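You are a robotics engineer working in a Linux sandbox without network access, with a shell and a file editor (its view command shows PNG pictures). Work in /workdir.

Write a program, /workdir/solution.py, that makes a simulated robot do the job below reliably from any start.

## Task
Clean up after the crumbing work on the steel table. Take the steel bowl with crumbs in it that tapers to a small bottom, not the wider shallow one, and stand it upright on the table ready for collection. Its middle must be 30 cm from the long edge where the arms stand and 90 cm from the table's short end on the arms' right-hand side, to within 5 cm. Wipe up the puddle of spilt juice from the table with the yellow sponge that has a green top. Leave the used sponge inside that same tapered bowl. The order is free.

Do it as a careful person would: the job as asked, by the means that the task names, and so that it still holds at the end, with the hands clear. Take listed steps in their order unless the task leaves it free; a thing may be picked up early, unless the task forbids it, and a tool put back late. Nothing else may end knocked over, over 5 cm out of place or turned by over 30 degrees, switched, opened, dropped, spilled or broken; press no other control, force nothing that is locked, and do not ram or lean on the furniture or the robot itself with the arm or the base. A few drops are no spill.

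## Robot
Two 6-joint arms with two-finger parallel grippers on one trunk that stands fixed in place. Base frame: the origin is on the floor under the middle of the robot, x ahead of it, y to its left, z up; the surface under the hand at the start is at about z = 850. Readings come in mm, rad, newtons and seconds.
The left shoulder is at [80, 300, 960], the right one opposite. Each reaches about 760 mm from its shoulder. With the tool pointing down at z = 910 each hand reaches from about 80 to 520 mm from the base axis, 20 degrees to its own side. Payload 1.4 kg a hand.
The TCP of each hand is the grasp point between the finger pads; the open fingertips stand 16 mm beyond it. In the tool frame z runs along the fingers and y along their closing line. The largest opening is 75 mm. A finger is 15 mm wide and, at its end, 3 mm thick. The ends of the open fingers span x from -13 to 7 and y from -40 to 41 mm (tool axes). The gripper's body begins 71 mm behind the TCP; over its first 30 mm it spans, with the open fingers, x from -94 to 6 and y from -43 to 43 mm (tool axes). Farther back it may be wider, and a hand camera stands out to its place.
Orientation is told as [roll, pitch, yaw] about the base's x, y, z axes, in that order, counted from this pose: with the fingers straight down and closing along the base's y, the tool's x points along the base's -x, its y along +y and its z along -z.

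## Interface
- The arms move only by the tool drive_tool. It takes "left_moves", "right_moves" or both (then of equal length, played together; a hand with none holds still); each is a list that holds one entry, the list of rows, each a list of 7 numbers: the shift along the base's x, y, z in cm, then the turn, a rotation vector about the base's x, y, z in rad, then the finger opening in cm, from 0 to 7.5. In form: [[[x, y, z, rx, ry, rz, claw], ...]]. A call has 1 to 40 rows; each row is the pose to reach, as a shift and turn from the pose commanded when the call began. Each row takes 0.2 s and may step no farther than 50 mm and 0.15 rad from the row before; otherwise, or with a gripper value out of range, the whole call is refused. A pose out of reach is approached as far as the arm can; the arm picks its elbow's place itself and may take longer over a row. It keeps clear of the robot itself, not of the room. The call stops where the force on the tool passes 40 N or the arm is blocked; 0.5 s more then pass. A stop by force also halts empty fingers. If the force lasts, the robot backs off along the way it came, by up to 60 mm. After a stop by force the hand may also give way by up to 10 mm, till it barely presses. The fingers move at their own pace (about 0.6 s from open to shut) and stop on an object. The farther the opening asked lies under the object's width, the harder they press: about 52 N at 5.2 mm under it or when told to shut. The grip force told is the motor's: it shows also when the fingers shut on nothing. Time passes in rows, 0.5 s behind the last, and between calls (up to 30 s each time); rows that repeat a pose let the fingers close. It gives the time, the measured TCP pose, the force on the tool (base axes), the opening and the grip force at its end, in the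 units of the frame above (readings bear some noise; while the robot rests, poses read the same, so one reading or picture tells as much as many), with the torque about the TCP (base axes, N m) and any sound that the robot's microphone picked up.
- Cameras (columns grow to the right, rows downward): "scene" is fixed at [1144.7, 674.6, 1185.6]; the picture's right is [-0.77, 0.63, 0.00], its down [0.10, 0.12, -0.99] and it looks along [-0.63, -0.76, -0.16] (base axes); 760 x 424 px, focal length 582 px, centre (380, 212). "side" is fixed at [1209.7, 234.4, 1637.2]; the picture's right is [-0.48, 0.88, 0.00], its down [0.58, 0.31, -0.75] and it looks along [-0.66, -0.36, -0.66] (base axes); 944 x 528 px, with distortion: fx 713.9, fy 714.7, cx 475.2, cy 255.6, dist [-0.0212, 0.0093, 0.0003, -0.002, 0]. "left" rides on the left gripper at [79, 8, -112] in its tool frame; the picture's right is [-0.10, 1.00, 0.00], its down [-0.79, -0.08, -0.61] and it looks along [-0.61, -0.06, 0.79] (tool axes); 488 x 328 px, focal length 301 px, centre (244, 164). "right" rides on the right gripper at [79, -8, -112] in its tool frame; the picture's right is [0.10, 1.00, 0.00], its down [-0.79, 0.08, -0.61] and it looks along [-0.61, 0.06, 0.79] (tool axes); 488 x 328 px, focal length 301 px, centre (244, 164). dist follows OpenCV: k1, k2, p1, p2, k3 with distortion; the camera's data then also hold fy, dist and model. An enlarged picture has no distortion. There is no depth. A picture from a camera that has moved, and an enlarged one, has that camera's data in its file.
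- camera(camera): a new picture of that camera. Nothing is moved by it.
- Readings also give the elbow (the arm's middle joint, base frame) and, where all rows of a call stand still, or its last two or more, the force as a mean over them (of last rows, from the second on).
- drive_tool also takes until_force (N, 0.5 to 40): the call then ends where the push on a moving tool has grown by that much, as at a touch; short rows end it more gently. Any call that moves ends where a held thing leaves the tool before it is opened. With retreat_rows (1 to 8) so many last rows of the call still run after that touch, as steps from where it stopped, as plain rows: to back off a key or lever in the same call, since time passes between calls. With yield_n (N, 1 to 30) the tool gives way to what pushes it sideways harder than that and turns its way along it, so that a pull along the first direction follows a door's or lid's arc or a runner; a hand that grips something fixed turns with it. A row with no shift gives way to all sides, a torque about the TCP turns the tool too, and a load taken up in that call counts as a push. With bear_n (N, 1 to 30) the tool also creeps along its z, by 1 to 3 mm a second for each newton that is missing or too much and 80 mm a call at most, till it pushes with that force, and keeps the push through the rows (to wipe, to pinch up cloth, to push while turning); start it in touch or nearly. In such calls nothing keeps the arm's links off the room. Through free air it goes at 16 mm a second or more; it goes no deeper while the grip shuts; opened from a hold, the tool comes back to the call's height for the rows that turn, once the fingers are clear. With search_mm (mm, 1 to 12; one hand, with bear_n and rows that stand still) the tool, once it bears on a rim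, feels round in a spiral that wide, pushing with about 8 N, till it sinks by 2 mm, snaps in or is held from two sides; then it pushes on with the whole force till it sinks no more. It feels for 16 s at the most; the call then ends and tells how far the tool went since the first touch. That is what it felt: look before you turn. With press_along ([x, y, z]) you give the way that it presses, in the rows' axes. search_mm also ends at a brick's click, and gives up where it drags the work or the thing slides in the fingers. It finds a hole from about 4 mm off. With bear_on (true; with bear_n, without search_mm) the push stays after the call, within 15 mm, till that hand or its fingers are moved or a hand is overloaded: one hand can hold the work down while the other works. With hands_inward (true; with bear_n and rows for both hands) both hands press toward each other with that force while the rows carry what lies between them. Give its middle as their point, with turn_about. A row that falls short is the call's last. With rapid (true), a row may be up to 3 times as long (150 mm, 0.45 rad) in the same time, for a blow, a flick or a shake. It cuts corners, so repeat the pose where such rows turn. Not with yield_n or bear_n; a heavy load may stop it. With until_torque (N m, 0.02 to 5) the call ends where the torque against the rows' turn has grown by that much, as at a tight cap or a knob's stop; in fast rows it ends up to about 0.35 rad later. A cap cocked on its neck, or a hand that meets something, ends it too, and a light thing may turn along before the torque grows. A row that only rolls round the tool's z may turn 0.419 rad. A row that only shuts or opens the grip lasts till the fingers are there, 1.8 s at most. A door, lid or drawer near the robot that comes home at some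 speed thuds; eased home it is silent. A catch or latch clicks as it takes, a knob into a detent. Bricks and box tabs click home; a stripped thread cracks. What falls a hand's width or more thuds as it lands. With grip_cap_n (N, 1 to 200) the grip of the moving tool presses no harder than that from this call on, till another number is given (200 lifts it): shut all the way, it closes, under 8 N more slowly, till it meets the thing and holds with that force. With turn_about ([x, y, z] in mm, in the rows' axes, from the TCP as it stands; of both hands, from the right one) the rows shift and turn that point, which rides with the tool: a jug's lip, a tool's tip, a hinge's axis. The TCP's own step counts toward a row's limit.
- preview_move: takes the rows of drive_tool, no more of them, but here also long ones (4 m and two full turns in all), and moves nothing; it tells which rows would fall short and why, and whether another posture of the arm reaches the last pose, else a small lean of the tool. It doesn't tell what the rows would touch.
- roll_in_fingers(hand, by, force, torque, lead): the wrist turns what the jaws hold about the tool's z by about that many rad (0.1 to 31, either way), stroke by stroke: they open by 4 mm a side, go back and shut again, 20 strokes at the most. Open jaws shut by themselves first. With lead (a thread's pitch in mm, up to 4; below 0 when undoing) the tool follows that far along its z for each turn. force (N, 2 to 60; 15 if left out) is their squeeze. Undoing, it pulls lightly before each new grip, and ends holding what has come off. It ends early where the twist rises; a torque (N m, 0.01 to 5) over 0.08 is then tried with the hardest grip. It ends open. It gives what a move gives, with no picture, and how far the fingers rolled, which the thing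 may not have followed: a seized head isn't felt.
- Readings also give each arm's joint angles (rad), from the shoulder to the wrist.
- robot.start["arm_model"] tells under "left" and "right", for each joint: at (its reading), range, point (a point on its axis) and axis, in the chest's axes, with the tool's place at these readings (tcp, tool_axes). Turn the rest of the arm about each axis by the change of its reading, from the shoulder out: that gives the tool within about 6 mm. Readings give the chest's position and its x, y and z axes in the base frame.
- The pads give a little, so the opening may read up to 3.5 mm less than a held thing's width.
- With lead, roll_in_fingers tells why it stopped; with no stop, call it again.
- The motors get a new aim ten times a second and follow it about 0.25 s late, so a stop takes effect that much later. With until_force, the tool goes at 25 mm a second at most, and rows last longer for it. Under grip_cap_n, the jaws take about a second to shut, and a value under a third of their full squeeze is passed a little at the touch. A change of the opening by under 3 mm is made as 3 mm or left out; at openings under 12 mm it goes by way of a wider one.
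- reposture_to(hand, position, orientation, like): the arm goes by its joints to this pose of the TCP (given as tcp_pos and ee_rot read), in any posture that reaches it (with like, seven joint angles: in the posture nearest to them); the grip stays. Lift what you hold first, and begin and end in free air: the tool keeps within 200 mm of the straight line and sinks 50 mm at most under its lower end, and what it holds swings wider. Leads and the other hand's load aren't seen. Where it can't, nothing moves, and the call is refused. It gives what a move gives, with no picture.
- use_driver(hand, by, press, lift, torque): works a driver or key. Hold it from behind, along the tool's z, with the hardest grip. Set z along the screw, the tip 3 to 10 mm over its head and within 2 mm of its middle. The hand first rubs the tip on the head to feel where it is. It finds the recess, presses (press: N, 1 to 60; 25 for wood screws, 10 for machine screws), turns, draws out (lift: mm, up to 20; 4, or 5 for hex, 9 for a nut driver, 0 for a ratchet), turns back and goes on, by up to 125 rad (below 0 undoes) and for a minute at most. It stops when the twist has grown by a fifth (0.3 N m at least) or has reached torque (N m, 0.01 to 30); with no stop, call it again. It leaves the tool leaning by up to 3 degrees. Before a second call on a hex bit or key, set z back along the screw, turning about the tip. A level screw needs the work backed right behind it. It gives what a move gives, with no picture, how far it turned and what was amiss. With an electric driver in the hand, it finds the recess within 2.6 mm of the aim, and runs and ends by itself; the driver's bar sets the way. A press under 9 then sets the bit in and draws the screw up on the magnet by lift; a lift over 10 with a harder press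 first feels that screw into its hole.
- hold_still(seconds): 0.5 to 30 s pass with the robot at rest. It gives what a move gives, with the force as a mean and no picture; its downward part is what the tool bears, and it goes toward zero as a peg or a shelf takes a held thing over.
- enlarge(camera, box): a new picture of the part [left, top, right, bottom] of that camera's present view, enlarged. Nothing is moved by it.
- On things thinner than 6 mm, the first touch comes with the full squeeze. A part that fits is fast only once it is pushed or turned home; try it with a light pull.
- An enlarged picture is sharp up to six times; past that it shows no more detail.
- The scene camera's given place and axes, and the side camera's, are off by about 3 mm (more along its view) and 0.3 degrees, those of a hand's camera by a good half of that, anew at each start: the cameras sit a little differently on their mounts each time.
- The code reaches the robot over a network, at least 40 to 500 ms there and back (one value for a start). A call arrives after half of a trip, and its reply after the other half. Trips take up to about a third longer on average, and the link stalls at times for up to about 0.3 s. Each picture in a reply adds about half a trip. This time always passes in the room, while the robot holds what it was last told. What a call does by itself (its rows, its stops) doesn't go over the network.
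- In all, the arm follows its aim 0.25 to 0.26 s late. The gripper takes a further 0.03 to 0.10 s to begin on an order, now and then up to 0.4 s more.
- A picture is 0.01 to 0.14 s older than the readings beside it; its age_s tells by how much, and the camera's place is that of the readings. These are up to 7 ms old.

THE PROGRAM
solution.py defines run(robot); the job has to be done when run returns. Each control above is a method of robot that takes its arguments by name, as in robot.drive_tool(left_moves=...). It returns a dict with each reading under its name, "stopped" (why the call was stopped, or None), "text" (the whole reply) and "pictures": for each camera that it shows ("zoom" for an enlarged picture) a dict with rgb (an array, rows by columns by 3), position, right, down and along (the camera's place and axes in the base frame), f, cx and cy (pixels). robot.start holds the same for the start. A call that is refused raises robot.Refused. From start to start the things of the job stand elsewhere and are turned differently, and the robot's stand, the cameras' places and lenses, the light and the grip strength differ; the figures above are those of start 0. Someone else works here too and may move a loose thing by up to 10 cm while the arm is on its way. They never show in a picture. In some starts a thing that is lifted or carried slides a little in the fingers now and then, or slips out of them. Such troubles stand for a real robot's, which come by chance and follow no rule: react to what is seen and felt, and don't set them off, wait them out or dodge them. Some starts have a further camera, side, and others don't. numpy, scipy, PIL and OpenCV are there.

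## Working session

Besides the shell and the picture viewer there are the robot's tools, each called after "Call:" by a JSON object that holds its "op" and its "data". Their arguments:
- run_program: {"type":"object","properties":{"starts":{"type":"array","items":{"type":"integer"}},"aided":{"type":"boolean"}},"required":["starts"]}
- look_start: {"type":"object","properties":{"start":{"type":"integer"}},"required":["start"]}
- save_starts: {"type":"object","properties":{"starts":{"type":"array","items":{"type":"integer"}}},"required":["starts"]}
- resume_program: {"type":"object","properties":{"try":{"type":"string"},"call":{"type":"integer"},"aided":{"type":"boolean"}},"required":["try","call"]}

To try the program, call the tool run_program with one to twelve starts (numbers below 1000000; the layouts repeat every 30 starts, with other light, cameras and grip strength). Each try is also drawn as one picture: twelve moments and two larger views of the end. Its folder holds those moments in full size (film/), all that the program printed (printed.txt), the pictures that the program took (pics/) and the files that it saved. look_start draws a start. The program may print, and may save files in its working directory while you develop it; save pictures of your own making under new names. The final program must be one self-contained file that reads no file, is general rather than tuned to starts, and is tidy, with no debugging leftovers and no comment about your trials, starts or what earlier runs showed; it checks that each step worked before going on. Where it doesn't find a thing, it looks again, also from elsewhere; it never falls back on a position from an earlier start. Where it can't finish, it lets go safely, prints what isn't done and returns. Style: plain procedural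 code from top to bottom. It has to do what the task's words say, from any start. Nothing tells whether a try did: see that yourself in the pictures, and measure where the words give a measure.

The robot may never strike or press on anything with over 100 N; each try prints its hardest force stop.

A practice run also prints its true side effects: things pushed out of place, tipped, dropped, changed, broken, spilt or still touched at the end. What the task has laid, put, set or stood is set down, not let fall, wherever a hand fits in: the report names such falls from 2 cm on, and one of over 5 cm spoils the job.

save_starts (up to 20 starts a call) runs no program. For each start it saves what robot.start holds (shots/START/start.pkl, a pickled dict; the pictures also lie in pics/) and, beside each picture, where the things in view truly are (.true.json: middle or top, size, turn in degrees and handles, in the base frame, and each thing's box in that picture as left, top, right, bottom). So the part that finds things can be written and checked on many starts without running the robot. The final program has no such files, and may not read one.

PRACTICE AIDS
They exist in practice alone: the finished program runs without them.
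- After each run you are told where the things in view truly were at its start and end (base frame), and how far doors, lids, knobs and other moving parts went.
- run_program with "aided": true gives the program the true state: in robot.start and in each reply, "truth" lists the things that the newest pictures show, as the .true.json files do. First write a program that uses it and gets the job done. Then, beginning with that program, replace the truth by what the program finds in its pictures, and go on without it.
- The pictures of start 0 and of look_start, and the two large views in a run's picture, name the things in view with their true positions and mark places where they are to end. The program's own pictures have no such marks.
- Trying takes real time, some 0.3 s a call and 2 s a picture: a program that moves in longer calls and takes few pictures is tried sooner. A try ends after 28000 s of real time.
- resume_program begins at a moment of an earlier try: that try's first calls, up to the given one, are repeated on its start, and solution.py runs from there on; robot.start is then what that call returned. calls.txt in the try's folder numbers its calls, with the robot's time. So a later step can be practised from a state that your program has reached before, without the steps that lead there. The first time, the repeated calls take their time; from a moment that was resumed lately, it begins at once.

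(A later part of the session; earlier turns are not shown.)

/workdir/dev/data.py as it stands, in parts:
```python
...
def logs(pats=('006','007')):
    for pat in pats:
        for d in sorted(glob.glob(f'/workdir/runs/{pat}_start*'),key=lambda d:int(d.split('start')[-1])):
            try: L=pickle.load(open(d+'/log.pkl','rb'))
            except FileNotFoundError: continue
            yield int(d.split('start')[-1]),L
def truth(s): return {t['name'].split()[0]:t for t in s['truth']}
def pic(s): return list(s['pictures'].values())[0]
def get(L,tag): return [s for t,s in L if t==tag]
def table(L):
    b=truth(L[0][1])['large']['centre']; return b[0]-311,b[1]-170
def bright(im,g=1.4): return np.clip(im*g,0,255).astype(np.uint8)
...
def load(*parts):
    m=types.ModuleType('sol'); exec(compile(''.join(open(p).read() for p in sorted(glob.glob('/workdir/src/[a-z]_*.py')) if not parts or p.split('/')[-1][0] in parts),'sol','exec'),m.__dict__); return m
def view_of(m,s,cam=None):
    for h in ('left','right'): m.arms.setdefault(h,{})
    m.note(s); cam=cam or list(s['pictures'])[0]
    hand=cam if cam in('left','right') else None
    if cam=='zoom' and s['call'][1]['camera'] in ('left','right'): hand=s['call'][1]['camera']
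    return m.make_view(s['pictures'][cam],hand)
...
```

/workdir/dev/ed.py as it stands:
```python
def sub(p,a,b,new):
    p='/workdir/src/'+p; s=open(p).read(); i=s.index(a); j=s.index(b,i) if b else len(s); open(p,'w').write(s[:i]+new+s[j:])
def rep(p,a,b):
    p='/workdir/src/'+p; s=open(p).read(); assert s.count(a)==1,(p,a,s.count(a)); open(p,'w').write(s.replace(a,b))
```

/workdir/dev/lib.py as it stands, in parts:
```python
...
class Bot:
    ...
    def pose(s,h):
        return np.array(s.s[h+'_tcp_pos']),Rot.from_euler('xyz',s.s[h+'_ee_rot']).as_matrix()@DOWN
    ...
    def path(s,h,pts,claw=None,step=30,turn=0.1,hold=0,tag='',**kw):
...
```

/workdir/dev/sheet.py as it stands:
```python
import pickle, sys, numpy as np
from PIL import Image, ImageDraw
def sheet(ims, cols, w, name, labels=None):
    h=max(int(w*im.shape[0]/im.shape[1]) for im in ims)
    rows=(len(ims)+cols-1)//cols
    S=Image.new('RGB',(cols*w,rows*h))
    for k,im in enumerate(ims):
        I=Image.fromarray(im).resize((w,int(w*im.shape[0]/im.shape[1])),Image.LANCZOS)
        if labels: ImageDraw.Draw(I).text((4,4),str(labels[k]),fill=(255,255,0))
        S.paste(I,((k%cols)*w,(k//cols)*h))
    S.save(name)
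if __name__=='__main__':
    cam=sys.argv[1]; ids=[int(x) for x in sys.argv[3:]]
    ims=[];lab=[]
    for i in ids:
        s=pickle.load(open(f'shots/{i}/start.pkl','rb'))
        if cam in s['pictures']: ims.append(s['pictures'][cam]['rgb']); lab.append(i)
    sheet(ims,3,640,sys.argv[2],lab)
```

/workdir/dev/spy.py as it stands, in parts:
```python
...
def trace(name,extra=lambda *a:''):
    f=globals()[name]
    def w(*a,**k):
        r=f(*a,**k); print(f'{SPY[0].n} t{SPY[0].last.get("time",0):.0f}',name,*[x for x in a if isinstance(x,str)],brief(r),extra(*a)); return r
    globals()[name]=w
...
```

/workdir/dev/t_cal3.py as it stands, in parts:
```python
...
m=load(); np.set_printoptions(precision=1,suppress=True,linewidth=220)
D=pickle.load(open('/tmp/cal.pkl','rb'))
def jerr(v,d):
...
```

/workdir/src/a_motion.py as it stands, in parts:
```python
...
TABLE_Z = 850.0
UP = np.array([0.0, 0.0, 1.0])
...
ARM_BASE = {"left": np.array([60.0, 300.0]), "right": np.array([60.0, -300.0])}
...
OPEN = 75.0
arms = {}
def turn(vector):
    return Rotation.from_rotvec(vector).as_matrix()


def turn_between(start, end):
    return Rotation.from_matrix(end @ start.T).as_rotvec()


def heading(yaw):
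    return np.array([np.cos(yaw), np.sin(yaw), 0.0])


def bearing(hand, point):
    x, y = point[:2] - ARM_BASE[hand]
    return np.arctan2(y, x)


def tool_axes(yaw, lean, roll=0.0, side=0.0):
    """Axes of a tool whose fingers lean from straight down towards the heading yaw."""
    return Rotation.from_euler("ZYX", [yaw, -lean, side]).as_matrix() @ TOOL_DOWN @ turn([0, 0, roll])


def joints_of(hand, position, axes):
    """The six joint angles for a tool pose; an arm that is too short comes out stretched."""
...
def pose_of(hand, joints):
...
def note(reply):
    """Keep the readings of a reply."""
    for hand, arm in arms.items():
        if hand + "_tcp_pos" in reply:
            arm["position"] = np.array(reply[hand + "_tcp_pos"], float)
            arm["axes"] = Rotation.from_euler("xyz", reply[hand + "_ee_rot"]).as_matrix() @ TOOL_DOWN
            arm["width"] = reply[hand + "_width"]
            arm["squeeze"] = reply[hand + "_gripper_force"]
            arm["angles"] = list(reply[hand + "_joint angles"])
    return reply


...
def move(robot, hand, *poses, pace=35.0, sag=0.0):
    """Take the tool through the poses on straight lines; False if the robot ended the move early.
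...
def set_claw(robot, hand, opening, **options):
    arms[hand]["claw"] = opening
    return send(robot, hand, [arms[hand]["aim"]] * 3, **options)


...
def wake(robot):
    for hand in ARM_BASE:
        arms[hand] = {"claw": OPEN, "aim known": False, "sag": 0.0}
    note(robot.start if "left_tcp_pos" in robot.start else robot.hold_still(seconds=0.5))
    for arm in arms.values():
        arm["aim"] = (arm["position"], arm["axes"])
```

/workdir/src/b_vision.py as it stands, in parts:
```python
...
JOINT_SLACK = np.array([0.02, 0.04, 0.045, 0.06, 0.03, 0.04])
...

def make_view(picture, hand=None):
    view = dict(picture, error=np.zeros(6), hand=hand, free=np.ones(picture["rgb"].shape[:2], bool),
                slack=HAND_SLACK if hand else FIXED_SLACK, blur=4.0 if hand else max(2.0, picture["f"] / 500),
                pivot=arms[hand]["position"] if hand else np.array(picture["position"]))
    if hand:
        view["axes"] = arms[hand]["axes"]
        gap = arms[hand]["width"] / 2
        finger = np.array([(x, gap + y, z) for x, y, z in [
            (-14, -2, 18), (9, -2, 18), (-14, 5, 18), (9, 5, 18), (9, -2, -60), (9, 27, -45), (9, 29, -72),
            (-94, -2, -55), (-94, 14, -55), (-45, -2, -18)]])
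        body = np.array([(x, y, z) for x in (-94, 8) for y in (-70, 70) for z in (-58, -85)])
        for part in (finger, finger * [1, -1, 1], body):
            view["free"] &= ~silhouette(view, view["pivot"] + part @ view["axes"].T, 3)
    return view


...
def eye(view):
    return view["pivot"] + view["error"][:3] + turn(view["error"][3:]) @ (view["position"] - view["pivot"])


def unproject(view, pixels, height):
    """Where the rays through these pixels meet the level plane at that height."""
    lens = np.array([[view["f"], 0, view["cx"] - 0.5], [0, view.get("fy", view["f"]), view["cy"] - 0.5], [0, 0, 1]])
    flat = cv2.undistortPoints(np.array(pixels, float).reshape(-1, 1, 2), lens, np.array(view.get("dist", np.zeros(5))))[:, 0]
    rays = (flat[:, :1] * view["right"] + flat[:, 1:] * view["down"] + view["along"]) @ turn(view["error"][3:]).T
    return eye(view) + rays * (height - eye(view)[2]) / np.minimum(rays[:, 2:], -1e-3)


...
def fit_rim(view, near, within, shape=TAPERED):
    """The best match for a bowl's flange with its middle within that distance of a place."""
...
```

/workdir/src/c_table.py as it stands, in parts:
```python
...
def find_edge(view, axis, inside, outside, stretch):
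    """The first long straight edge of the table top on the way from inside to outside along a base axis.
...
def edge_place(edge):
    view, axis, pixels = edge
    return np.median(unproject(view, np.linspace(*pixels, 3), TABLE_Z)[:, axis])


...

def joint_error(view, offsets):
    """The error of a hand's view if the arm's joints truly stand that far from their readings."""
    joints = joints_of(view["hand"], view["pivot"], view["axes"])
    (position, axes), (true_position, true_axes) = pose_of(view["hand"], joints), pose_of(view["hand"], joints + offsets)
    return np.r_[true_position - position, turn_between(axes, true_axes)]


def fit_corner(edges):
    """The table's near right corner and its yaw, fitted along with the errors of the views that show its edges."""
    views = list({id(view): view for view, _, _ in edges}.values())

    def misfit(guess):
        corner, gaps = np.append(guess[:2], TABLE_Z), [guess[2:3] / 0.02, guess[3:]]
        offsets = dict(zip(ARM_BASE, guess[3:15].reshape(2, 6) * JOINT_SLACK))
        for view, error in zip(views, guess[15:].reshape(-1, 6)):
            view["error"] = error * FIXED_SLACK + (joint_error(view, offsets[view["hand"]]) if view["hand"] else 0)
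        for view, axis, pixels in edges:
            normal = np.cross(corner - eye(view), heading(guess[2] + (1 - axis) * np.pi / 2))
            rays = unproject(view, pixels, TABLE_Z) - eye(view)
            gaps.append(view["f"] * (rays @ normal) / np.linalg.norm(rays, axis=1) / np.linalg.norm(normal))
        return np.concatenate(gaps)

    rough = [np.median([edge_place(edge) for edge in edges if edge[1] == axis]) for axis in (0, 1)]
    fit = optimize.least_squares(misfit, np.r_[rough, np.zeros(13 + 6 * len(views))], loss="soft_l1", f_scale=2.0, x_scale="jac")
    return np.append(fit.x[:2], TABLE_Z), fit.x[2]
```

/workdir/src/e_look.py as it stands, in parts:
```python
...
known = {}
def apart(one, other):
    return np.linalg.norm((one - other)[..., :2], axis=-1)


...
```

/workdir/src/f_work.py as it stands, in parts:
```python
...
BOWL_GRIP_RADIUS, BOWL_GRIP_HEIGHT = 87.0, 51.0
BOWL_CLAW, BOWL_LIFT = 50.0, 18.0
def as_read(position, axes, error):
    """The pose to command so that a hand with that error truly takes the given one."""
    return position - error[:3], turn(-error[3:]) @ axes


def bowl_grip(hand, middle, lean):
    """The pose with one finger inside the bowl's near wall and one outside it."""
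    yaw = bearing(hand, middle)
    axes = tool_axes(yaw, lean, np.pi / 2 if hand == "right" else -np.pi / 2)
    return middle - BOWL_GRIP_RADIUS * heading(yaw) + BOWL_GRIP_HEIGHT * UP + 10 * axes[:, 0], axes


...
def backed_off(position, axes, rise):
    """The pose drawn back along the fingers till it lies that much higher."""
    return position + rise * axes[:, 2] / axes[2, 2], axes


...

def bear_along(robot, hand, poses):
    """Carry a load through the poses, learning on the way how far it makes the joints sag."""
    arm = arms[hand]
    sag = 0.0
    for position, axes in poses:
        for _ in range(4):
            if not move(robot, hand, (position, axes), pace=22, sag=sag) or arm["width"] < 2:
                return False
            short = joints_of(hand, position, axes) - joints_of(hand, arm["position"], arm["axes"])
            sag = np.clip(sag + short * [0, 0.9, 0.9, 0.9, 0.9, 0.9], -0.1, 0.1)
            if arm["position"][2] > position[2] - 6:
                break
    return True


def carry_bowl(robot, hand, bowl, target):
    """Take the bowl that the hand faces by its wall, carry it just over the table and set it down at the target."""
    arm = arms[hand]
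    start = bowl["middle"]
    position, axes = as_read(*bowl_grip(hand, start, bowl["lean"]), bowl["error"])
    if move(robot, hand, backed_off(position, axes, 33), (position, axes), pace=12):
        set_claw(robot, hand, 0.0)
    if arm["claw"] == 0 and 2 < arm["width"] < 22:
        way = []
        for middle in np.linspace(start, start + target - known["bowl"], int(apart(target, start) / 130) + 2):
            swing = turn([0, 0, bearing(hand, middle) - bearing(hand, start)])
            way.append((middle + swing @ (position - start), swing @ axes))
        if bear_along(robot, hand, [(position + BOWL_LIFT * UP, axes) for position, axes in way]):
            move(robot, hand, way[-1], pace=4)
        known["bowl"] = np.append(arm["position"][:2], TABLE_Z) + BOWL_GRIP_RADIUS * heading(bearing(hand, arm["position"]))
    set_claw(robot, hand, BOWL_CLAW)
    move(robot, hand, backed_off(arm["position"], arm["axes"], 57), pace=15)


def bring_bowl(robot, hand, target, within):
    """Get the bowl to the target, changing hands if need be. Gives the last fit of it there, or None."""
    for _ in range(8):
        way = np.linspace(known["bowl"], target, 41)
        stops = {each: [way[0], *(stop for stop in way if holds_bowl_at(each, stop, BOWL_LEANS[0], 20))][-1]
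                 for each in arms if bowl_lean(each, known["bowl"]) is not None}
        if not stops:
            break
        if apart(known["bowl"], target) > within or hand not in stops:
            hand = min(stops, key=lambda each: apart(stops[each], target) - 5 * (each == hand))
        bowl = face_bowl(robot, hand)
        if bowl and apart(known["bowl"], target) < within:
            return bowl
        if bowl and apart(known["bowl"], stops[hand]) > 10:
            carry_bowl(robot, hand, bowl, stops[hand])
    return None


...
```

```bash
cd /workdir && cat > dev/tr.sh <<'E'
#!/bin/bash
# compact traces: dev/tr.sh RUN [grep pattern]
for d in $(ls -d /workdir/runs/$1_start* | sort -t t -k3 -n); do echo "== ${d##*/}"; grep -E "${2:-.}" $d/trace.txt | sed -E 's/\{middle=/{/; s/ +/ /g; s/ tilt 0//; s/ lean=48.00//; s/ rest=0.00//; s/stowed=/s=/; s/watched=/w=/; s/error=/e=/; s/match=/m=/' | cut -c1-220; done
E
chmod +x dev/tr.sh; dev/tr.sh 010 'measure|shallow|puddle|choose|bear|hand_over|inspect|False [^t]|None  *bowl|!'
```

```text
== 010_start4
13 t14 measure_table None edge=311.87 goal=[618.5 96.5] true [630. 100.]
18 t18 locate_shallow_bowl None shallow=[ 644.4 -626.3] true [ 641. -630.]
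21 t27 locate_puddle None juice=1735pts@[ 556.9 -129.4]
23 t27 choose_spot right [ 591.9 -380. ] 
33 t44 bear_along right True miss [ 1. -1.5 2.3] sag [ 0. -1. -0.6 -3.1 -0.1 0.6] w10.7
64 t123 inspect_table right None dry
79 t146 bear_along right True miss [ 1.4 0.3 -1.3] sag [ 0. -0.9 -1. -4.2 0.4 0.1] w10.7
== 010_start5
13 t16 measure_table None edge=284.31 goal=[582.2 206.3] true [580. 200.]
18 t20 locate_shallow_bowl None shallow=[ 592.9 -527.6] true [ 591. -530.]
21 t31 locate_puddle None juice=1551pts@[486.8 -50.7]
23 t31 choose_spot right [ 614.3 -270. ] 
33 t51 bear_along right True miss [ 0.1 -0.3 2.4] sag [ 0. -1.1 -0.4 -3.1 0.3 0.6] w10.9
52 t93 hand_over right None 
78 t171 inspect_table right None dry
94 t197 bear_along right True miss [ 2. 0.4 -0. ] sag [ 0. -0.8 -1.8 -4.2 0.9 0.2] w10.9
== 010_start6
13 t17 measure_table None edge=276.52 goal=[581.3 151.5] true [580. 150.]
18 t22 locate_shallow_bowl None shallow=[ 589.1 -567.2] true [ 591. -580.]
21 t33 locate_puddle None juice=1536pts@[481. -94.6]
23 t33 choose_spot right [ 616.5 -310. ] 
32 t53 bear_along right True miss [-1.3 -2.5 -0.2] sag [ 0. -0.8 -0.9 -2.7 0.1 0.4] w11.2
62 t142 inspect_table right None dry
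78 t171 bear_along right True miss [-1.8 -0.2 -0.5] sag [ 0. -1.6 -1.3 -5.3 0.8 0.2] w11.2
== 010_start7
13 t14 measure_table None edge=266.91 goal=[569. 152.7] true [580. 150.]
18 t19 locate_shallow_bowl None shallow=[ 590.3 -572.4] true [ 591. -580.]
21 t28 locate_puddle None juice=1747pts@[495.3 -80.4]
23 t28 choose_spot right [ 616.9 -310. ] 
42 t60 bear_along right True miss [0.8 0.6 3. ] sag [ 0. -1.2 -0.7 -2.8 0.1 0.4] w10.9
72 t142 inspect_table right None dry
87 t166 bear_along right True miss [ 0.7 0.2 -0.1] sag [ 0. -0.9 -1.5 -4.3 0.5 0.2] w11.2
== 010_start8
13 t15 measure_table None edge=315.82 goal=[615.9 93.2] true [630. 100.]
19 t19 locate_shallow_bowl None shallow=[ 637. -624.4] true [ 641. -630.]
22 t29 locate_puddle None juice=1730pts@[ 546.4 -141.2]
24 t29 choose_spot right [ 455.8 -440. ] 
36 t51 bear_along right True miss [-0. 0.5 2. ] sag [ 0. -0.8 -0.6 -3.1 0.3 0.7] w11.1
65 t132 inspect_table right None dry
81 t158 bear_along right True miss [ 0.2 0.4 -0.4] sag [ 0. -1.2 -1.4 -4. 0.5 0.1] w10.8
== 010_start9
13 t18 measure_table None edge=324.57 goal=[629.9 141.1] true [630. 150.]
18 t22 locate_shallow_bowl None shallow=[ 652.2 -571. ] true [ 641. -580.]
21 t34 locate_puddle None juice=1576pts@[530.9 -92.4]
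23 t34 choose_spot right [ 594.6 -330. ] 
33 t55 bear_along right True miss [0.3 0.4 0.4] sag [ 0. -1. -0.8 -2.4 0.4 0.5] w11.1
46 t76 bear_along right True miss [-1.5 -0.7 -5.1] sag [ 0. -0.4 -0.8 -2.8 0.5 0. ] w10.9
75 t159 inspect_table right None dry
91 t187 bear_along right True miss [0.8 1.5 3.6] sag [ 0. -1.5 -1.7 -5.7 1.3 0.3] w10.7
== 010_start10
13 t17 measure_table None edge=325.44 goal=[632.3 146.3] true [630. 150.]
18 t21 locate_shallow_bowl None shallow=[ 643.6 -582.8] true [ 641. -580.]
23 t34 locate_puddle None juice=1533pts@[ 528.4 -101.6]
25 t34 choose_spot right [ 615.4 -330. ] 
35 t54 bear_along right True miss [12.3 1.7 22.6] sag [ 0. -0.9 -0.5 -3.2 0.4 0.4] w8.4
47 t73 bear_along right True miss [ 0.6 -0.5 0.6] sag [ 0. -1. -0.7 -2.8 0.2 0.4] w11.0
77 t159 inspect_table right None dry
93 t187 bear_along right True miss [-0.2 0.1 -0.2] sag [ 0. -1.3 -1.6 -5.4 1. 0.2] w10.4
== 010_start11
13 t19 measure_table None edge=342.20 goal=[639.9 147.9] true [630. 150.]
17 t24 locate_shallow_bowl None shallow=[ 642.2 -580.1] true [ 641. -580.]
22 t37 locate_puddle None juice=1120pts@[ 490.9 -127.6]
24 t37 choose_spot right [ 612.2 -330. ] 
32 t57 bear_along right True miss [4.6 4.4 9.1] sag [ 0. 0.6 0.1 3.1 -1.5 -0.1] w8.5
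51 t103 hand_over right None 
74 t172 inspect_table right None dry
87 t199 bear_along right True miss [ 0.8 -2. 0.5] sag [ 0. -0.1 -0.4 -1.1 1.6 -0.5] w9.5
```

```bash
cd /workdir && for s in 9 10 11; do echo "== $s"; grep -E 'carry_bowl' runs/010_start$s/moves.txt | head -24 | sed -E 's/<bring_bowl//; s/<carry_bowl//; s/ +/ /g; s/ right / /' | cut -c1-150; grep face_bowl runs/010_start$s/trace.txt | head -3 | sed -E 's/ +/ /g'| cut -c1-220; done
```

```text
== 9
27 t45.7 move [ 593.2 -179.7 897.7] rot[ 50. 1.7 -78.3] F[-5.2 -0.8 1.5] w50.0 g0.0
28 t47.5 set_claw [ 594.2 -179.3 896.5] rot[ 49.7 1.4 -78.5] F[-1.4 -0.4 1.6] w11.1 g50.8
29 t48.8 move<bear_along [ 585.3 -180.4 899.7] rot[ 46.9 1.6 -78.3] F[-0.4 0.6 -4.7] w11.1 g50.4
30 t50.0 move<bear_along [ 589.7 -180.7 907. ] rot[ 48.2 1.6 -78.3] F[ 0.2 0.3 -5.4] w11.1 g51.5
31 t51.2 move<bear_along [ 595.3 -179.8 916.4] rot[ 50.1 1.1 -78.6] F[ 3.5 -0.1 -3.3] w11.1 g51.2
32 t53.3 move<bear_along [ 550. -248.6 919.3] rot[ 50.6 1.1 -84.9] F[ 4.7 -0.3 -5. ] w11.1 g50.5
33 t55.1 move<bear_along [ 507.8 -318.9 917.4] rot[ 49.9 1.5 -93.8] F[ 5. -0.5 -3.1] w11.1 g51.1
34 t57.1 move [ 504.6 -318. 896.3] rot[ 49.3 1.3 -93.6] F[-2.4 1.2 2.7] w11.1 g51.0
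35 t59.2 set_claw [ 504.9 -317.6 896.8] rot[ 49.5 1.4 -93.5] F[-0.2 0. -0.3] w50.2 g0.0
36 t61.4 move [ 438.7 -314.4 953.7] rot[ 49.6 1.4 -93.4] F[ 2.3 0.6 -0.4] w50.2 g0.1
42 t70.0 move [ 463.6 -357.2 900.6] rot[ 48.6 0.5 -99.6] F[-4.3 0.7 0.5] w50.2 g0.0
43 t71.8 set_claw [ 463.5 -358.4 900.1] rot[ 48.6 0.2 -100. ] F[-2. 0.2 0.7] w10.9 g51.1
44 t73.0 move<bear_along [ 451.3 -353.8 903.3] rot[ 44.8 0.3 -99.4] F[ 2.2 -1. -5.6] w10.9 g51.5
45 t74.3 move<bear_along [ 463. -358.3 919.8] rot[ 49. 0.4 -99.9] F[ 2.4 -0.3 -2. ] w10.9 g50.5
46 t75.9 move<bear_along [ 503.5 -317.5 915.7] rot[ 48.5 0.2 -93.7] F[-5.3 -0.6 -2.4] w10.9 g50.9
47 t77.8 move [ 503. -317.1 900.2] rot[ 48.3 0.2 -93.5] F[-2.1 -0.1 2.7] w10.9 g50.7
48 t80.0 set_claw [ 503. -317.5 900.4] rot[ 48.3 0.2 -93.6] F[ 0.2 -0.7 -0.4] w50.0 g0.1
49 t82.2 move [ 439.1 -313. 958.1] rot[ 48.6 0.2 -93.5] F[5.3 1. 0.8] w50.0 g0.2
82 t172.3 move [ 501.9 -316.5 905.3] rot[ 48.6 2.1 -93.5] F[-3.9 -0.2 0.7] w49.8 g0.1
83 t174.2 set_claw [ 503.1 -316.7 905.1] rot[ 48.9 2.1 -93.5] F[-2.5 -0.7 0.2] w10.7 g50.5
84 t175.4 move<bear_along [ 493. -315.4 908.3] rot[ 45.9 2.1 -93.3] F[ 1. -0.6 -5.3] w10.7 g51.2
85 t176.7 move<bear_along [ 493.9 -313.9 909.3] rot[ 45.8 2. -93.5] F[ 0.9 -0.7 -6.6] w10.7 g51.2
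86 t177.9 move<bear_along [ 494.2 -315.9 910.4] rot[ 45.9 2.1 -93.7] F[-0.4 1.4 -9.7] w10.7 g50.8
87 t179.1 move<bear_along [ 494.4 -314.7 911.7] rot[ 46. 2.2 -93.5] F[ 1.5 -1.7 -9.8] w10.7 g51.1
26 t41 face_bowl right {middle=[ 681.4 -171. ] error=[ 2. -1.8 1.8] match=0.44 lean=48.00 watched=[ 683.1 -161. ]} bowl=[ 682.3 -166. ] stowed=False true [ 678. -163.] tilt 0
41 t65 face_bowl right {middle=[ 548. -381.7] error=[-1.8 -0.1 1.2] match=0.38 lean=48.00 watched=[ 554.6 -377.7]} bowl=[ 551.3 -379.7] stowed=False true [ 549. -379.] tilt 0
52 t84 face_bowl right {middle=[ 590.3 -333.1] error=[-2.5 -2. 1.6] match=0.44 lean=48.00 watched=[ 598.5 -329.3]} bowl=[ 594.4 -331.2] stowed=False true [ 592. -331.] tilt 0
== 10
29 t44.7 move [ 592.2 -179.9 898.9] rot[ 48.3 -0.1 -78.4] F[-5.5 -0.4 0.3] w50.0 g0.1
30 t46.5 set_claw [ 591.6 -180.8 897.4] rot[ 48. -0.5 -78.8] F[-2.6 -0.6 1.9] w10.2 g52.8
31 t47.7 move<bear_along [ 584.1 -182.1 899.8] rot[ 45.4 -0.1 -78.7] F[-1.6 -0.1 -3.8] w10.2 g53.1
32 t48.8 move<bear_along [ 587.7 -179.7 908.9] rot[ 46.8 -0.2 -78. ] F[ 2.4 0.5 -3. ] w10.2 g53.2
33 t50.0 move<bear_along [ 592.2 -180.5 915.9] rot[ 47.9 -0.2 -78.3] F[-0.2 0.1 -3.6] w10.2 g53.3
34 t51.8 move<bear_along [ 559.2 -248.2 921.5] rot[ 49.2 -0.3 -85.2] F[ 5.2 0.2 -2.3] w9.8 g52.5
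35 t53.6 move<bear_along [ 538. -315.3 940.3] rot[ 53.5 0.3 -92.2] F[ 5.3 -0.3 -0.6] w8.4 g0.5
36 t56.7 move [ 543.4 -315.3 933. ] rot[ 56. -0.1 -92.4] F[-2.3 -1.1 5.1] w7.4 g53.2
37 t58.3 set_claw [ 528.3 -316.4 900.7] rot[ 49.6 -0.1 -93.3] F[0.1 0.4 1.4] w50.0 g0.0
38 t60.5 move [ 461.7 -312.6 958.8] rot[ 49.6 -0.1 -93.1] F[ 3. 0.3 -1. ] w50.0 g0.1
42 t66.1 move [ 543. -300.9 901.3] rot[ 47.7 0.6 -91.5] F[-5. -0.1 1.3] w50.0 g0.1
43 t68.1 set_claw [ 543. -301.1 901. ] rot[ 47.6 0.6 -91.5] F[-5. -0.1 0.4] w11.0 g53.0
44 t69.2 move<bear_along [ 534.4 -301.5 904.3] rot[ 44.6 0.6 -91.4] F[ 1.9 0. -5.5] w11.0 g53.4
45 t70.4 move<bear_along [ 540.2 -300.7 914.7] rot[ 46.8 0.6 -91.4] F[ 1.3 -0.6 -4. ] w11.0 g52.9
46 t71.6 move<bear_along [ 544.2 -303. 919.9] rot[ 47.8 0.4 -91.4] F[ 3.6 0.3 -3.2] w11.0 g53.1
47 t73.0 move<bear_along [ 523.6 -315.8 921.5] rot[ 48. 0.5 -93.2] F[ 5.9 0.5 -2.6] w11.0 g52.5
48 t74.9 move [ 520.2 -314.3 900.9] rot[ 47.3 0.5 -93.1] F[-1.9 -0.2 3.5] w11.0 g52.9
49 t77.4 set_claw [ 520.2 -314.4 901.1] rot[ 47.3 0.5 -93.1] F[ 0.9 -0.3 -0.2] w50.0 g0.0
50 t79.5 move [ 458.9 -312.1 958.9] rot[ 47.6 0.4 -93. ] F[ 4.6 -0.9 -0.4] w50.0 g0.0
84 t172.2 move [ 523.2 -317.2 900.1] rot[ 47.8 1.2 -93.5] F[-3.5 0.5 0.1] w50.0 g0.0
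85 t174.3 set_claw [ 523.6 -317.5 899.1] rot[ 47.7 1. -93.6] F[-2.7 -0.7 1.4] w10.8 g53.4
86 t175.5 move<bear_along [ 513.5 -317.3 902.5] rot[ 44.4 1.2 -93.6] F[ 3.4 -1.2 -4.8] w10.8 g52.6
87 t176.7 move<bear_along [ 514.1 -316.9 903.4] rot[ 44.3 1.5 -93.8] F[-1.5 -0.1 -7.2] w10.8 g53.4
88 t177.9 move<bear_along [ 513.6 -316.8 904.4] rot[ 44.3 1.4 -93.6] F[-0.1 0.7 -9.1] w10.8 g53.1
28 t40 face_bowl right {middle=[ 680. -171.7] error=[ 1.3 -0. 0.6] match=0.41 lean=48.00 watched=[ 686.8 -167.6]} bowl=[ 683.4 -169.7] stowed=False true [ 676. -166.] tilt 0
41 t62 face_bowl right {middle=[ 631. -313.8] error=[-1.9 -0.5 0.1] match=0.44 lean=48.00 watched=[ 643.2 -313.8]} bowl=[ 637.1 -313.8] stowed=False true [ 632. -313.] tilt 0
53 t81 face_bowl right {middle=[ 611.2 -330.6] error=[-0.8 -1.3 0.3] match=0.45 lean=48.00 watched=[ 618.7 -325.4]} bowl=[ 614.9 -328. ] stowed=False true [ 609. -327.] tilt 0
== 11
28 t50.0 move [ 564.3 -183.6 890.7] rot[ 41.7 3.4 -78.4] F[-4.3 -1.6 0.7] w50.0 g0.1
29 t52.0 set_claw [ 581.8 -181.5 910.2] rot[ 46.3 3.5 -78.7] F[-0.6 -0.7 0.8] w8.6 g58.1
30 t53.6 move<bear_along [ 572.7 -183. 918. ] rot[ 44.3 3.2 -78.3] F[ 0.6 0.5 -2.5] w8.5 g58.3
31 t55.5 move<bear_along [ 547. -242.2 918.8] rot[ 43.9 4.2 -83.8] F[-0.6 1.7 -1.3] w8.5 g58.1
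32 t57.4 move<bear_along [ 529.9 -310.3 919.2] rot[ 43.6 3.6 -92.2] F[5.8 1.2 1.1] w8.5 g57.6
33 t60.0 move [ 537.1 -312.2 911.1] rot[ 46.5 3.8 -92.4] F[-4.8 1.8 3.1] w8.4 g57.9
34 t61.9 set_claw [ 528.1 -314.4 895.1] rot[ 43.3 3.6 -93.3] F[-1.5 0.9 2.1] w49.7 g0.0
35 t64.3 move [ 474. -315.9 952.6] rot[ 43.4 3.4 -93.2] F[ 3.2 -0.1 -0.5] w49.7 g0.0
81 t187.2 move [ 529.6 -304.3 888.3] rot[ 41.5 3.1 -92.1] F[-7.9 -0.4 0.2] w49.6 g0.1
82 t189.1 set_claw [ 537.7 -305.4 895.9] rot[ 43.9 3.2 -92.3] F[-2.3 -0.9 -0.1] w9.6 g57.7
83 t190.5 move<bear_along [ 529.6 -305.9 904.3] rot[ 41.4 2.7 -92.5] F[-1.5 0.7 -4.1] w9.6 g57.7
84 t192.7 move<bear_along [ 535.3 -210.3 905.2] rot[ 41. 2.2 -81.8] F[-2.6 -0.9 0. ] w9.6 g58.1
85 t194.8 move<bear_along [ 542.5 -107.4 905.6] rot[ 41.3 2.7 -69. ] F[-6. -2.4 -1.3] w9.5 g58.1
86 t197.0 move<bear_along [556.9 -4.3 906.8] rot[ 41.4 2.9 -60.5] F[-3.8 -3.1 -1. ] w9.5 g58.1
87 t199.3 move<bear_along [568.3 103.1 908.1] rot[ 41.6 3. -52.6] F[-7.5 -5.7 -1.5] w9.5 g58.3
88 t201.5 move [571.6 107.2 902. ] rot[ 43.7 2.9 -52.5] F[4.3 1.7 3.5] w9.5 g57.7
89 t203.3 set_claw [570. 107.1 896. ] rot[ 43. 2.7 -52.6] F[ 0.5 -0.2 2.5] w49.5 g0.1
90 t205.7 move [528.8 72.7 950. ] rot[ 42.7 2.6 -52.6] F[ 1.7 3. -1.9] w49.5 g0.1
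27 t45 face_bowl right {middle=[ 652.4 -175.1] error=[ 8.9 -2. -6.6] match=0.40 lean=48.00 watched=[ 653.5 -176.6]} bowl=[ 652.9 -175.9] stowed=False true [ 659. -177.] tilt 0
38 t66 face_bowl right {middle=[ 617.2 -314. ] error=[11.7 -2.5 -6.2] match=0.45 lean=48.00 watched=[ 614.9 -321.3]} bowl=[ 616.1 -317.7] stowed=False true [ 617. -322.] tilt 0
77 t178 face_bowl right {middle=[ 616.5 -317.3] error=[10.7 -3. -6.3] match=0.44 lean=48.00 watched=[ 614.5 -324.3]} bowl=[ 615.5 -320.8] stowed=True true [ 617. -322.] tilt 0
```

```bash
cd /workdir/dev && cat > v_tag.py <<'E'
from data import *
# python v_tag.py cols width gain tagpattern runs...
cols,w,g,pat=int(sys.argv[1]),int(sys.argv[2]),float(sys.argv[3]),sys.argv[4]
ims=[];lab=[]
for st,L in logs(sys.argv[5:]):
    for t,s in L:
        if re.search(pat,t+':'+list(s['pictures'])[0]): ims.append(bright(pic(s)['rgb'],g)); lab.append(f"{st} #{s.get('n')} {t[:28]}")
sheet(ims,cols,w,'/workdir/view/a.png',lab)
E
python v_tag.py 4 400 1.2 inspect 009 010
```

```text
(no output)
```

View /workdir/view/a.png

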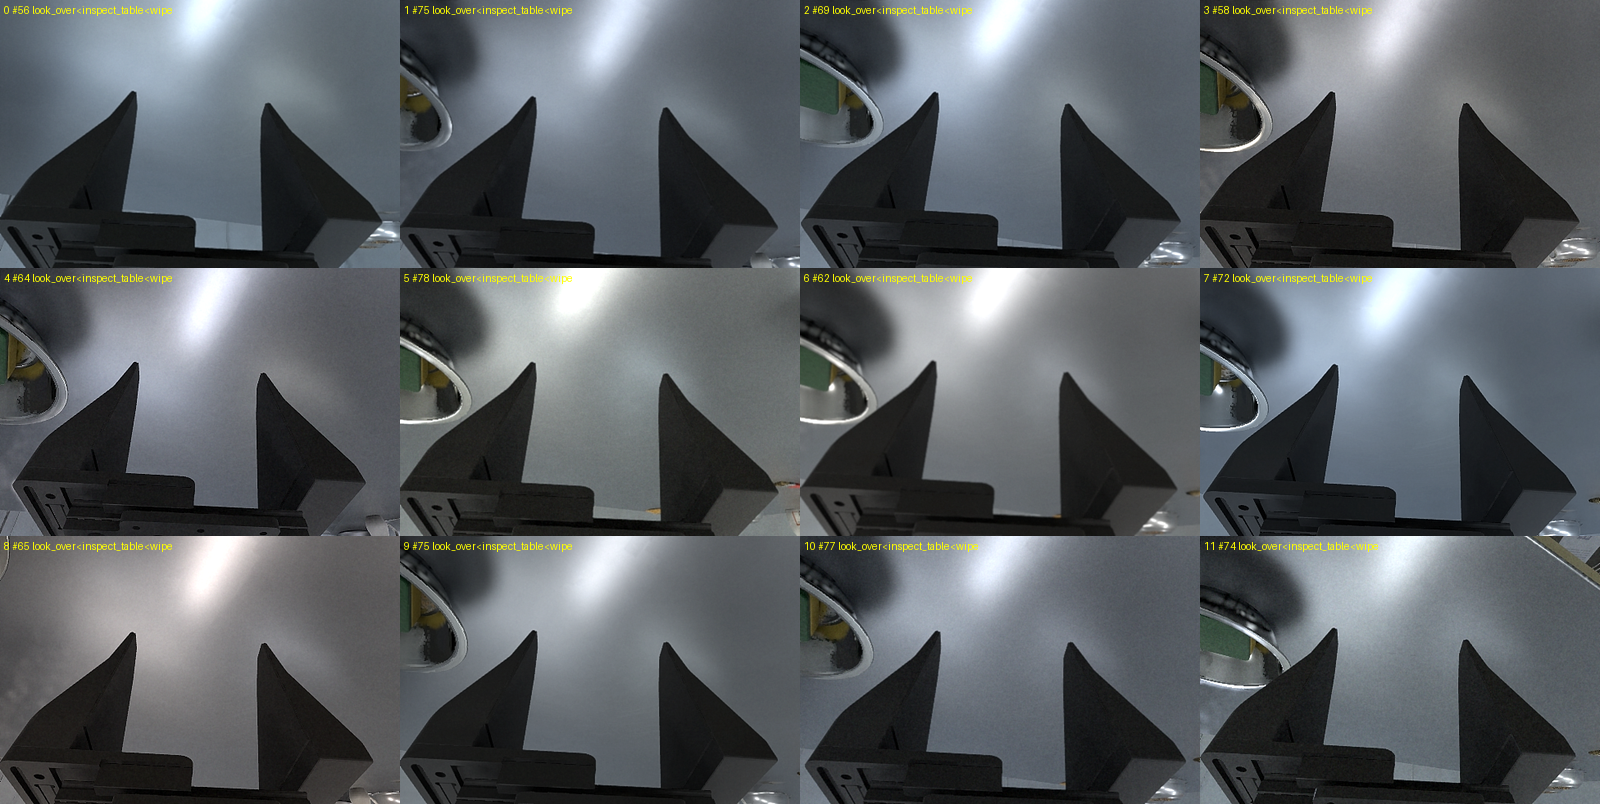

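```bash
cd /workdir/dev && cat > t_cal5.py <<'E'
from data import *
import os
from scipy import optimize
m=load(); np.set_printoptions(precision=1,suppress=True,linewidth=250)
if not os.path.exists('/tmp/cal5.pkl'):
    D=[]
    for st,L in logs(['010']):
        E,R=table(L); ed=[]
        for tag,s in L:
            if tag.startswith('measure_table'):
                v=view_of(m,s); y=v['pivot'][1]
                if not v['hand']: ed.append(m.find_edge(v,0,480,170,(-600,550)))
                elif y>-500: ed.append(m.find_edge(v,0,480,170,y+np.array([-200,200])))
                else:
                    e=m.find_edge(v,1,y+150,y-300,(E+10,E+420))
                    if e: ed+=[e,m.find_edge(v,0,E+70,E-70,m.edge_place(e)+np.array([20,300]))]
        s=[s for t,s in L if t.startswith('face_bowl') and 'right' in s['pictures']][0]; v=view_of(m,s); t=np.array(truth(s)['tapered']['centre'])
        D.append((st,E,R,[e for e in ed if e],(v,t,m.fit_rim(v,t,40))))
    for st,E,R,ed,fixed,bw in pickle.load(open('/tmp/cal.pkl','rb')): D.append((st,E,R,[e for e in ed+fixed if e],bw[1]))
    for d in D:
        for e in d[3]: e[0].pop('edges',0)
    pickle.dump(D,open('/tmp/cal5.pkl','wb'))
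D=pickle.load(open('/tmp/cal5.pkl','rb'))
for pr,home,hs in eval(sys.argv[1]):
  C=[]
  for st,E,R,ed,(bv,bt,bf) in D:
    views=list({id(e[0]):e[0] for e in ed}.values())
    def f(y):
        g=[y[2:3]/0.02,y[3:]]; off=dict(zip(m.ARM_BASE,y[3:15].reshape(2,6)*pr))
        for h in off: g.append(m.joint_error({'hand':h,'pivot':np.array([home[0],m.ARM_BASE[h][1],home[1]]),'axes':m.tool_axes(0,home[2])},off[h])[:3]/hs)
        for v,e in zip(views,y[15:].reshape(-1,6)): v['error']=e*m.FIXED_SLACK+(m.joint_error(v,off[v['hand']]) if v['hand'] else 0)
        for v,axis,px in ed:
            n=np.cross(np.array([*y[:2],850])-m.eye(v),m.heading(y[2]+(1-axis)*np.pi/2)); r=m.unproject(v,px,850)-m.eye(v)
            g.append(v['f']*(r@n)/np.linalg.norm(r,axis=1)/np.linalg.norm(n)/1.0)
        return np.concatenate(g)
    r=optimize.least_squares(f,np.r_[E,R,0,np.zeros(12+6*len(views))],loss='soft_l1',f_scale=2,x_scale='jac')
    e=m.joint_error(bv,r.x[9:15]*pr)
    C.append(np.r_[r.x[:2]+(m.turn([0,0,r.x[2]])@[300,900,0])[:2]-(E+300,R+900),e[2]-bf['error'][2],np.degrees(e[3:5]-bf['error'][3:5]),r.cost])
  C=np.array(C); print(pr,home,hs,'\n x',C[:,0].round().astype(int),'\n y',C[:,1].round().astype(int),'\n mean',C.mean(0),'std',C.std(0))
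E
python t_cal5.py "[([.02,.04,.045,.06,.03,.04],(400,890,0),1000),([.02,.04,.045,.06,.03,.04],(400,890,0),5),([.02,.04,.045,.06,.03,.04],(500,890,0.5),5),([.02,.06,.07,.09,.03,.04],(400,890,0),4),([.02,.06,.07,.09,.03,.04],(450,890,0.3),3)]"
```

```text
[0.02, 0.04, 0.045, 0.06, 0.03, 0.04] (400, 890, 0) 1000 
 x [-11   1   1 -15 -13  -1   4   9   5 -12  -1  -1 -12   7   4  -8 -15  -1   3   9  -1   1   1  -2  -3  -7] 
 y [ -6   6   2   5  -6  -6  -5   0  -3  -8  -9   0  -9  -7 -13  -5  -6  -9 -11  -3  -2  -2  -4   2  -8  -7] 
 mean [-2.2 -4.3 -3.9 -0.3 -0.1  1.6] std [7.1 4.6 6.6 0.7 1.  0.7]
[0.02, 0.04, 0.045, 0.06, 0.03, 0.04] (400, 890, 0) 5 
 x [-2 -1  1 -5 -6 -5 -1  2 -9 -4 -2 -1 -3  2  1 -2 -7 -3  0  3 -4  0  1  1 -1 -5] 
 y [-14   4   0  -2 -18  -3  -3   7  10 -13  -5  -1 -20  -4 -11 -13 -14  -6  -6   7   1   1  -4  -2 -12 -10] 
 mean [-1.9 -5.1 -2.7 -0.3 -0.2  2.8] std [3.1 7.6 3.7 0.7 1.2 1.9]
[0.02, 0.04, 0.045, 0.06, 0.03, 0.04] (500, 890, 0.5) 5 
 x [ -1   0   1  -4  -6  -5  -1   2 -11  -4  -3  -1  -2   3   2  -1  -6  -3   0   3  -4   0   1   1   0  -5] 
 y [-16   4  -1  -3 -23  -4  -3   7  12 -16  -5  -1 -25  -4 -10 -15 -19  -8  -6   9   2   2  -4  -2 -14  -9] 
 mean [-1.8 -5.8 -2.1 -0.3 -0.2  3. ] std [3.2 9.3 3.  0.7 1.3 2. ]
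[0.02, 0.06, 0.07, 0.09, 0.03, 0.04] (400, 890, 0) 4 
 x [  0  -1   1  -4  -5  -5  -1   1 -12  -3  -3  -1  -1   2   1  -1  -5  -3  -1   1  -4  -1   1   1   0  -5] 
 y [-14   4   0  -3 -18  -3  -3   8  12 -12  -5  -1 -19  -4 -11 -13 -14  -5  -5   8   1   1  -4  -1 -12 -10] 
 mean [-1.7 -4.9 -2.5 -0.3 -0.1  2.8] std [3.  8.  3.5 0.7 1.1 1.9]
[0.02, 0.06, 0.07, 0.09, 0.03, 0.04] (450, 890, 0.3) 3 
 x [  2  -1   1  -2  -4  -5  -2   0 -15  -2  -3  -1   1   2   1  -1  -4  -4  -1   0  -4  -1   1   1   0  -5] 
 y [-17   3  -1  -5 -22  -2  -2  10  16 -15  -4  -2 -24  -4 -10 -15 -18  -6  -4  11   1   2  -4  -1 -14 -10] 
 mean [-1.7 -5.2 -1.9 -0.3 -0.2  3.1] std [3.4 9.7 2.9 0.7 1.1 2.1]
```

```bash
cd /workdir/dev && python - <<'E'
s=open('t_cal5.py').read()
s=s.replace("""        for h in off: g.append(m.joint_error({'hand':h,'pivot':np.array([home[0],m.ARM_BASE[h][1],home[1]]),'axes':m.tool_axes(0,home[2])},off[h])[:3]/hs)
""","""        H={h:m.joint_error({'hand':h,'pivot':np.array([home[0],m.ARM_BASE[h][1],home[1]]),'axes':m.tool_axes(0,home[2])},off[h])*[1,1,1,0,0,0]*hs for h in off}; f.H=H
""").replace("off[v['hand']]) if v['hand']","off[v['hand']])-H[v['hand']] if v['hand']").replace("e=m.joint_error(bv,r.x[9:15]*pr)","e=m.joint_error(bv,r.x[9:15]*pr)-f.H['right']; seen=bv['pivot']+m.turn([0,0,-e[5]])@(bt-bv['pivot']-e[:3])").replace("r.cost])","(seen-bf['middle'])[:2],r.cost])")
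open('t_cal6.py','w').write(s)
E
python t_cal6.py "[([.02,.04,.045,.06,.03,.04],(400,890,0),0),([.02,.04,.045,.06,.03,.04],(400,890,0),1),([.015,.015,.015,.06,.03,.04],(400,890,0),1),([.02,.04,.045,.06,.03,.04],(400,890,0),.6),([.015,.015,.015,.06,.03,.04],(400,890,0),.6)]"
```

```text
[0.02, 0.04, 0.045, 0.06, 0.03, 0.04] (400, 890, 0) 0 
 x [-11   1   1 -15 -13  -1   4   9   5 -12  -1  -1 -12   7   4  -8 -15  -1   3   9  -1   1   1  -2  -3  -7] 
 y [ -6   6   2   5  -6  -6  -5   0  -3  -8  -9   0  -9  -7 -13  -5  -6  -9 -11  -3  -2  -2  -4   2  -8  -7] 
 mean [-2.2 -4.3 -3.9 -0.3 -0.1 -0.8  2.   1.6] std [7.1 4.6 6.6 0.7 1.  6.7 4.7 0.7]
[0.02, 0.04, 0.045, 0.06, 0.03, 0.04] (400, 890, 0) 1 
 x [  3   1   3  -2  -4  -2   0  -2 -11  -2  -3   0   1   2   1   0  -4   0   1  -3  -4  -3   2  -1   1  -5] 
 y [ -9  -1  -1   6  -7   1  -3  -2   4  -5  -5   0  -8  -9 -13  -6  -6  -2  -6  -6  -5  -1  -3   4  -7  -9] 
 mean [-1.2 -3.9 -2.4 -0.4 -0.1 -2.   1.5  1.8] std [2.9 4.5 5.  0.7 1.  4.8 4.2 0.8]
[0.015, 0.015, 0.015, 0.06, 0.03, 0.04] (400, 890, 0) 1 
 x [  1   0   2  -2  -5  -4  -1  -3 -10  -2  -3  -1   0   1   2   0  -5  -1   0  -2  -4  -2   1  -1   0  -5] 
 y [ -6   1   1   6  -6   3  -3   0   3  -5  -5   0  -9  -9 -13  -7  -6  -1  -5  -4  -4  -2  -3   3  -7 -10] 
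 mean [-1.6 -3.5 -2.6 -0.4 -0.2 -2.2  1.6  2. ] std [2.5 4.5 5.  0.7 1.  5.  4.2 0.8]
[0.02, 0.04, 0.045, 0.06, 0.03, 0.04] (400, 890, 0) 0.6 
 x [-3  0  2 -7 -7  0  2  2 -4 -6 -3 -1 -5  3  3 -2 -8  1  2  2 -3 -1  2 -3  0 -5] 
 y [ -7   2  -1   5  -7  -4  -5   0   1  -6  -6   0  -7  -9 -14  -6  -6  -5  -8  -3  -3  -1  -4   3  -8  -9] 
 mean [-1.5 -4.3 -3.  -0.3 -0.1 -1.4  1.7  1.6] std [3.4 4.2 5.7 0.7 1.  3.  4.2 0.7]
[0.015, 0.015, 0.015, 0.06, 0.03, 0.04] (400, 890, 0) 0.6 
 x [-4  0  1 -7 -8 -2  1  1 -4 -5 -3 -1 -5  3  3 -2 -8 -1  1  2 -3  0  2 -3 -1 -5] 
 y [ -7   2   0   5  -9  -2  -4   1   2  -7  -6   0 -10  -8 -13  -7  -8  -5  -7  -2  -3  -1  -4   2  -9  -9] 
 mean [-1.9 -4.2 -2.6 -0.4 -0.2 -1.5  1.9  1.9] std [3.2 4.5 4.6 0.7 1.  2.7 4.6 0.8]
```

```bash
cd /workdir/dev && dev=1; grep -E 'face_bowl|bear' ../runs/010_start7/trace.txt | head -4 | sed -E 's/ +/ /g'| cut -c1-220; sed -n '/^2[4-9]\|^3[0-9]/p' ../runs/010_start7/moves.txt | sed -E 's/<bring_bowl//; s/<carry_bowl//; s/ +/ /g; s/ right / /' | cut -c1-150
python - <<'E'
from ed import *
sub('c_table.py','def joint_error','def fit_corner','')
rep('b_vision.py','def make_view','''def pose_error(hand, position, axes, offsets):
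    joints = joints_of(hand, position, axes)
    (position, axes), (true_position, true_axes) = pose_of(hand, joints), pose_of(hand, joints + offsets)
    return np.r_[true_position - position, turn_between(axes, true_axes)]


def joint_error(view, offsets):
    """The error of a hand's view if the joints are that far off, the TCP reading nearly true in the home pose."""
    at_home = pose_error(view["hand"], *arms[view["hand"]]["home"], offsets)
    return pose_error(view["hand"], view["pivot"], view["axes"], offsets) - np.r_[0.8 * at_home[:3], 0, 0, 0]


def make_view''')
rep('b_vision.py','''view["axes"].T, 3)
    return view''','''view["axes"].T, 3)
        view["error"][2:] = joint_error(view, arms[hand]["offsets"])[2:]
    return view''')
rep('a_motion.py','''arms[hand] = {"claw": OPEN, "aim known": False, "sag": 0.0}''','''arms[hand] = {"claw": OPEN, "aim known": False, "sag": 0.0, "offsets": np.zeros(6)}''')
rep('a_motion.py','''        arm["aim"] = (arm["position"], arm["axes"])
''','''        arm["aim"] = arm["home"] = (arm["position"], arm["axes"])
''')
rep('c_table.py','''"""The table's near right corner and its yaw, fitted along with the errors of the views that show its edges."""''','''"""The table's near right corner and its yaw, fitted along with the arms' joint offsets and each view's own error."""''')
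rep('c_table.py','''    return np.append(fit.x[:2]''','''    for arm, offsets in zip(arms.values(), fit.x[3:15].reshape(2, 6)):
        arm["offsets"] = offsets * JOINT_SLACK
    return np.append(fit.x[:2]''')
rep('c_table.py','dict(zip(ARM_BASE, guess','dict(zip(arms, guess')
rep('a_motion.py','''            arm["squeeze"] = reply[hand + "_gripper_force"]
''','')
sub('f_work.py','def bear_along','def bring_bowl','''def bear_along(robot, hand, poses):
    """Carry a load through the poses, learning how far it makes the joints sag; False if it slipped or was stopped."""
    arm = arms[hand]
    sag, width = 0.0, arm["width"]
    for position, axes in poses:
        for _ in range(4):
            if not move(robot, hand, (position, axes), pace=22, sag=sag) or abs(arm["width"] - width) > 1.5:
                return False
            short = joints_of(hand, position, axes) - joints_of(hand, arm["position"], arm["axes"])
            sag = np.clip(sag + short * [0, 0.9, 0.9, 0.9, 0.9, 0.9], -0.1, 0.1)
            if arm["position"][2] > position[2] - 6:
                break
    return True


def carry_bowl(robot, hand, bowl, target):
    """Take the bowl that the hand faces by its wall, carry it just over the table and set it down at the target."""
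    arm = arms[hand]
    start = bowl["middle"]
    position, axes = as_read(*bowl_grip(hand, start, bowl["lean"]), bowl["error"])
    if move(robot, hand, backed_off(position, axes, 33), (position, axes), pace=12):
        set_claw(robot, hand, 0.0)
    if arm["claw"] == 0 and 5 < arm["width"] < 22:
        way = []
        for middle in np.linspace(start, start + target - known["bowl"], int(apart(target, start) / 130) + 2):
            swing = turn([0, 0, bearing(hand, middle) - bearing(hand, start)])
            way.append((middle + swing @ (position - start), swing @ axes))
        if bear_along(robot, hand, [(position + BOWL_LIFT * UP, axes) for position, axes in way]):
            move(robot, hand, way[-1], pace=4)
        elif arm["width"] > 5:
            move(robot, hand, min(way, key=lambda pose: apart(pose[0], arm["position"])), pace=4)
        known["bowl"] = np.append(arm["position"][:2], TABLE_Z) + BOWL_GRIP_RADIUS * heading(bearing(hand, arm["position"]))
    set_claw(robot, hand, BOWL_CLAW)
    move(robot, hand, backed_off(arm["position"], arm["axes"], 57), pace=15)


''')
E
sed -i 's/for h in (.left.,.right.): m.arms.setdefault(h,{})/for h,y in (("left",300),("right",-300)): m.arms.setdefault(h,{"offsets":np.zeros(6),"home":(np.array([400.,y,890]),m.TOOL_DOWN)})/' data.py; grep -n setdefault data.py
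```

```text
26 t35 face_bowl right {middle=[ 631.2 -192.6] error=[-2.6 -0.1 3.1] match=0.39 lean=48.00 watched=[ 623.6 -195.8]} bowl=[ 627.4 -194.2] stowed=False true [ 629. -196.] tilt 0
35 t47 face_bowl right {middle=[ 656.4 -107. ] error=[-0.5 -0.2 3.5] match=0.39 lean=48.00 watched=[ 651.9 -107.6]} bowl=[ 654.2 -107.3] stowed=False true [ 652. -111.] tilt 0
42 t60 bear_along right True miss [0.8 0.6 3. ] sag [ 0. -1.2 -0.7 -2.8 0.1 0.4] w10.9
48 t66 face_bowl right {middle=[ 615.9 -312.5] error=[-2.5 2.7 3. ] match=0.41 lean=48.00 watched=[ 609.8 -311.4]} bowl=[ 612.9 -311.9] stowed=False true [ 615. -312.] tilt 0
24 t34.6 move<travel<face_bowl [ 474.8 -213.5 957.9] rot[ 47.9 -0.3 -79.7] F[-3.4 -0.6 0.5] w49.9 g0.1
27 t38.6 move [ 546.9 -199.5 910.9] rot[ 52.1 -0.5 -79.7] F[-3.8 -2. 2.4] w49.9 g0.1
28 t40.4 set_claw [ 550.5 -198.9 915.9] rot[ 53.1 -0.5 -80. ] F[-0.8 -1.6 1.7] w0.0 g45.8
29 t42.0 set_claw [ 548.5 -198.6 910.2] rot[ 52.3 -0.5 -79.9] F[ 0.7 -0.7 2.4] w50.2 g0.0
30 t44.2 move [ 474.9 -211.1 967.4] rot[ 52.3 -0.5 -79.9] F[ 3.4 0.1 -0.8] w50.2 g0.0
31 t45.2 move<travel<face_bowl [ 477.3 -211.7 956.9] rot[ 47.8 -0.1 -79.3] F[-1.1 -0.9 0.6] w50.2 g0.0
33 t47.4 move<travel<face_bowl [ 505.9 -147.1 957.7] rot[ 47.7 0. -72.5] F[-6.4 -2.8 -1.2] w50.2 g0.0
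36 t51.3 move [ 570.3 -124.5 900.4] rot[ 51.4 -0.9 -72.2] F[-4. -2. 0.5] w50.2 g0.0
37 t53.0 set_claw [ 568.7 -124.5 898.7] rot[ 50.4 -1. -72.1] F[-1.8 -0.9 1.3] w10.9 g59.8
38 t54.0 move<bear_along [ 562.1 -126.9 900.9] rot[ 48. -0.7 -72.1] F[ 1. 0.5 -5.2] w10.9 g60.2
39 t55.0 move<bear_along [ 566.6 -126. 911.5] rot[ 49.7 -1. -72.2] F[-2.9 -0.7 -5.9] w10.9 g59.8
20:    for h,y in (("left",300),("right",-300)): m.arms.setdefault(h,{"offsets":np.zeros(6),"home":(np.array([400.,y,890]),m.TOOL_DOWN)})
```

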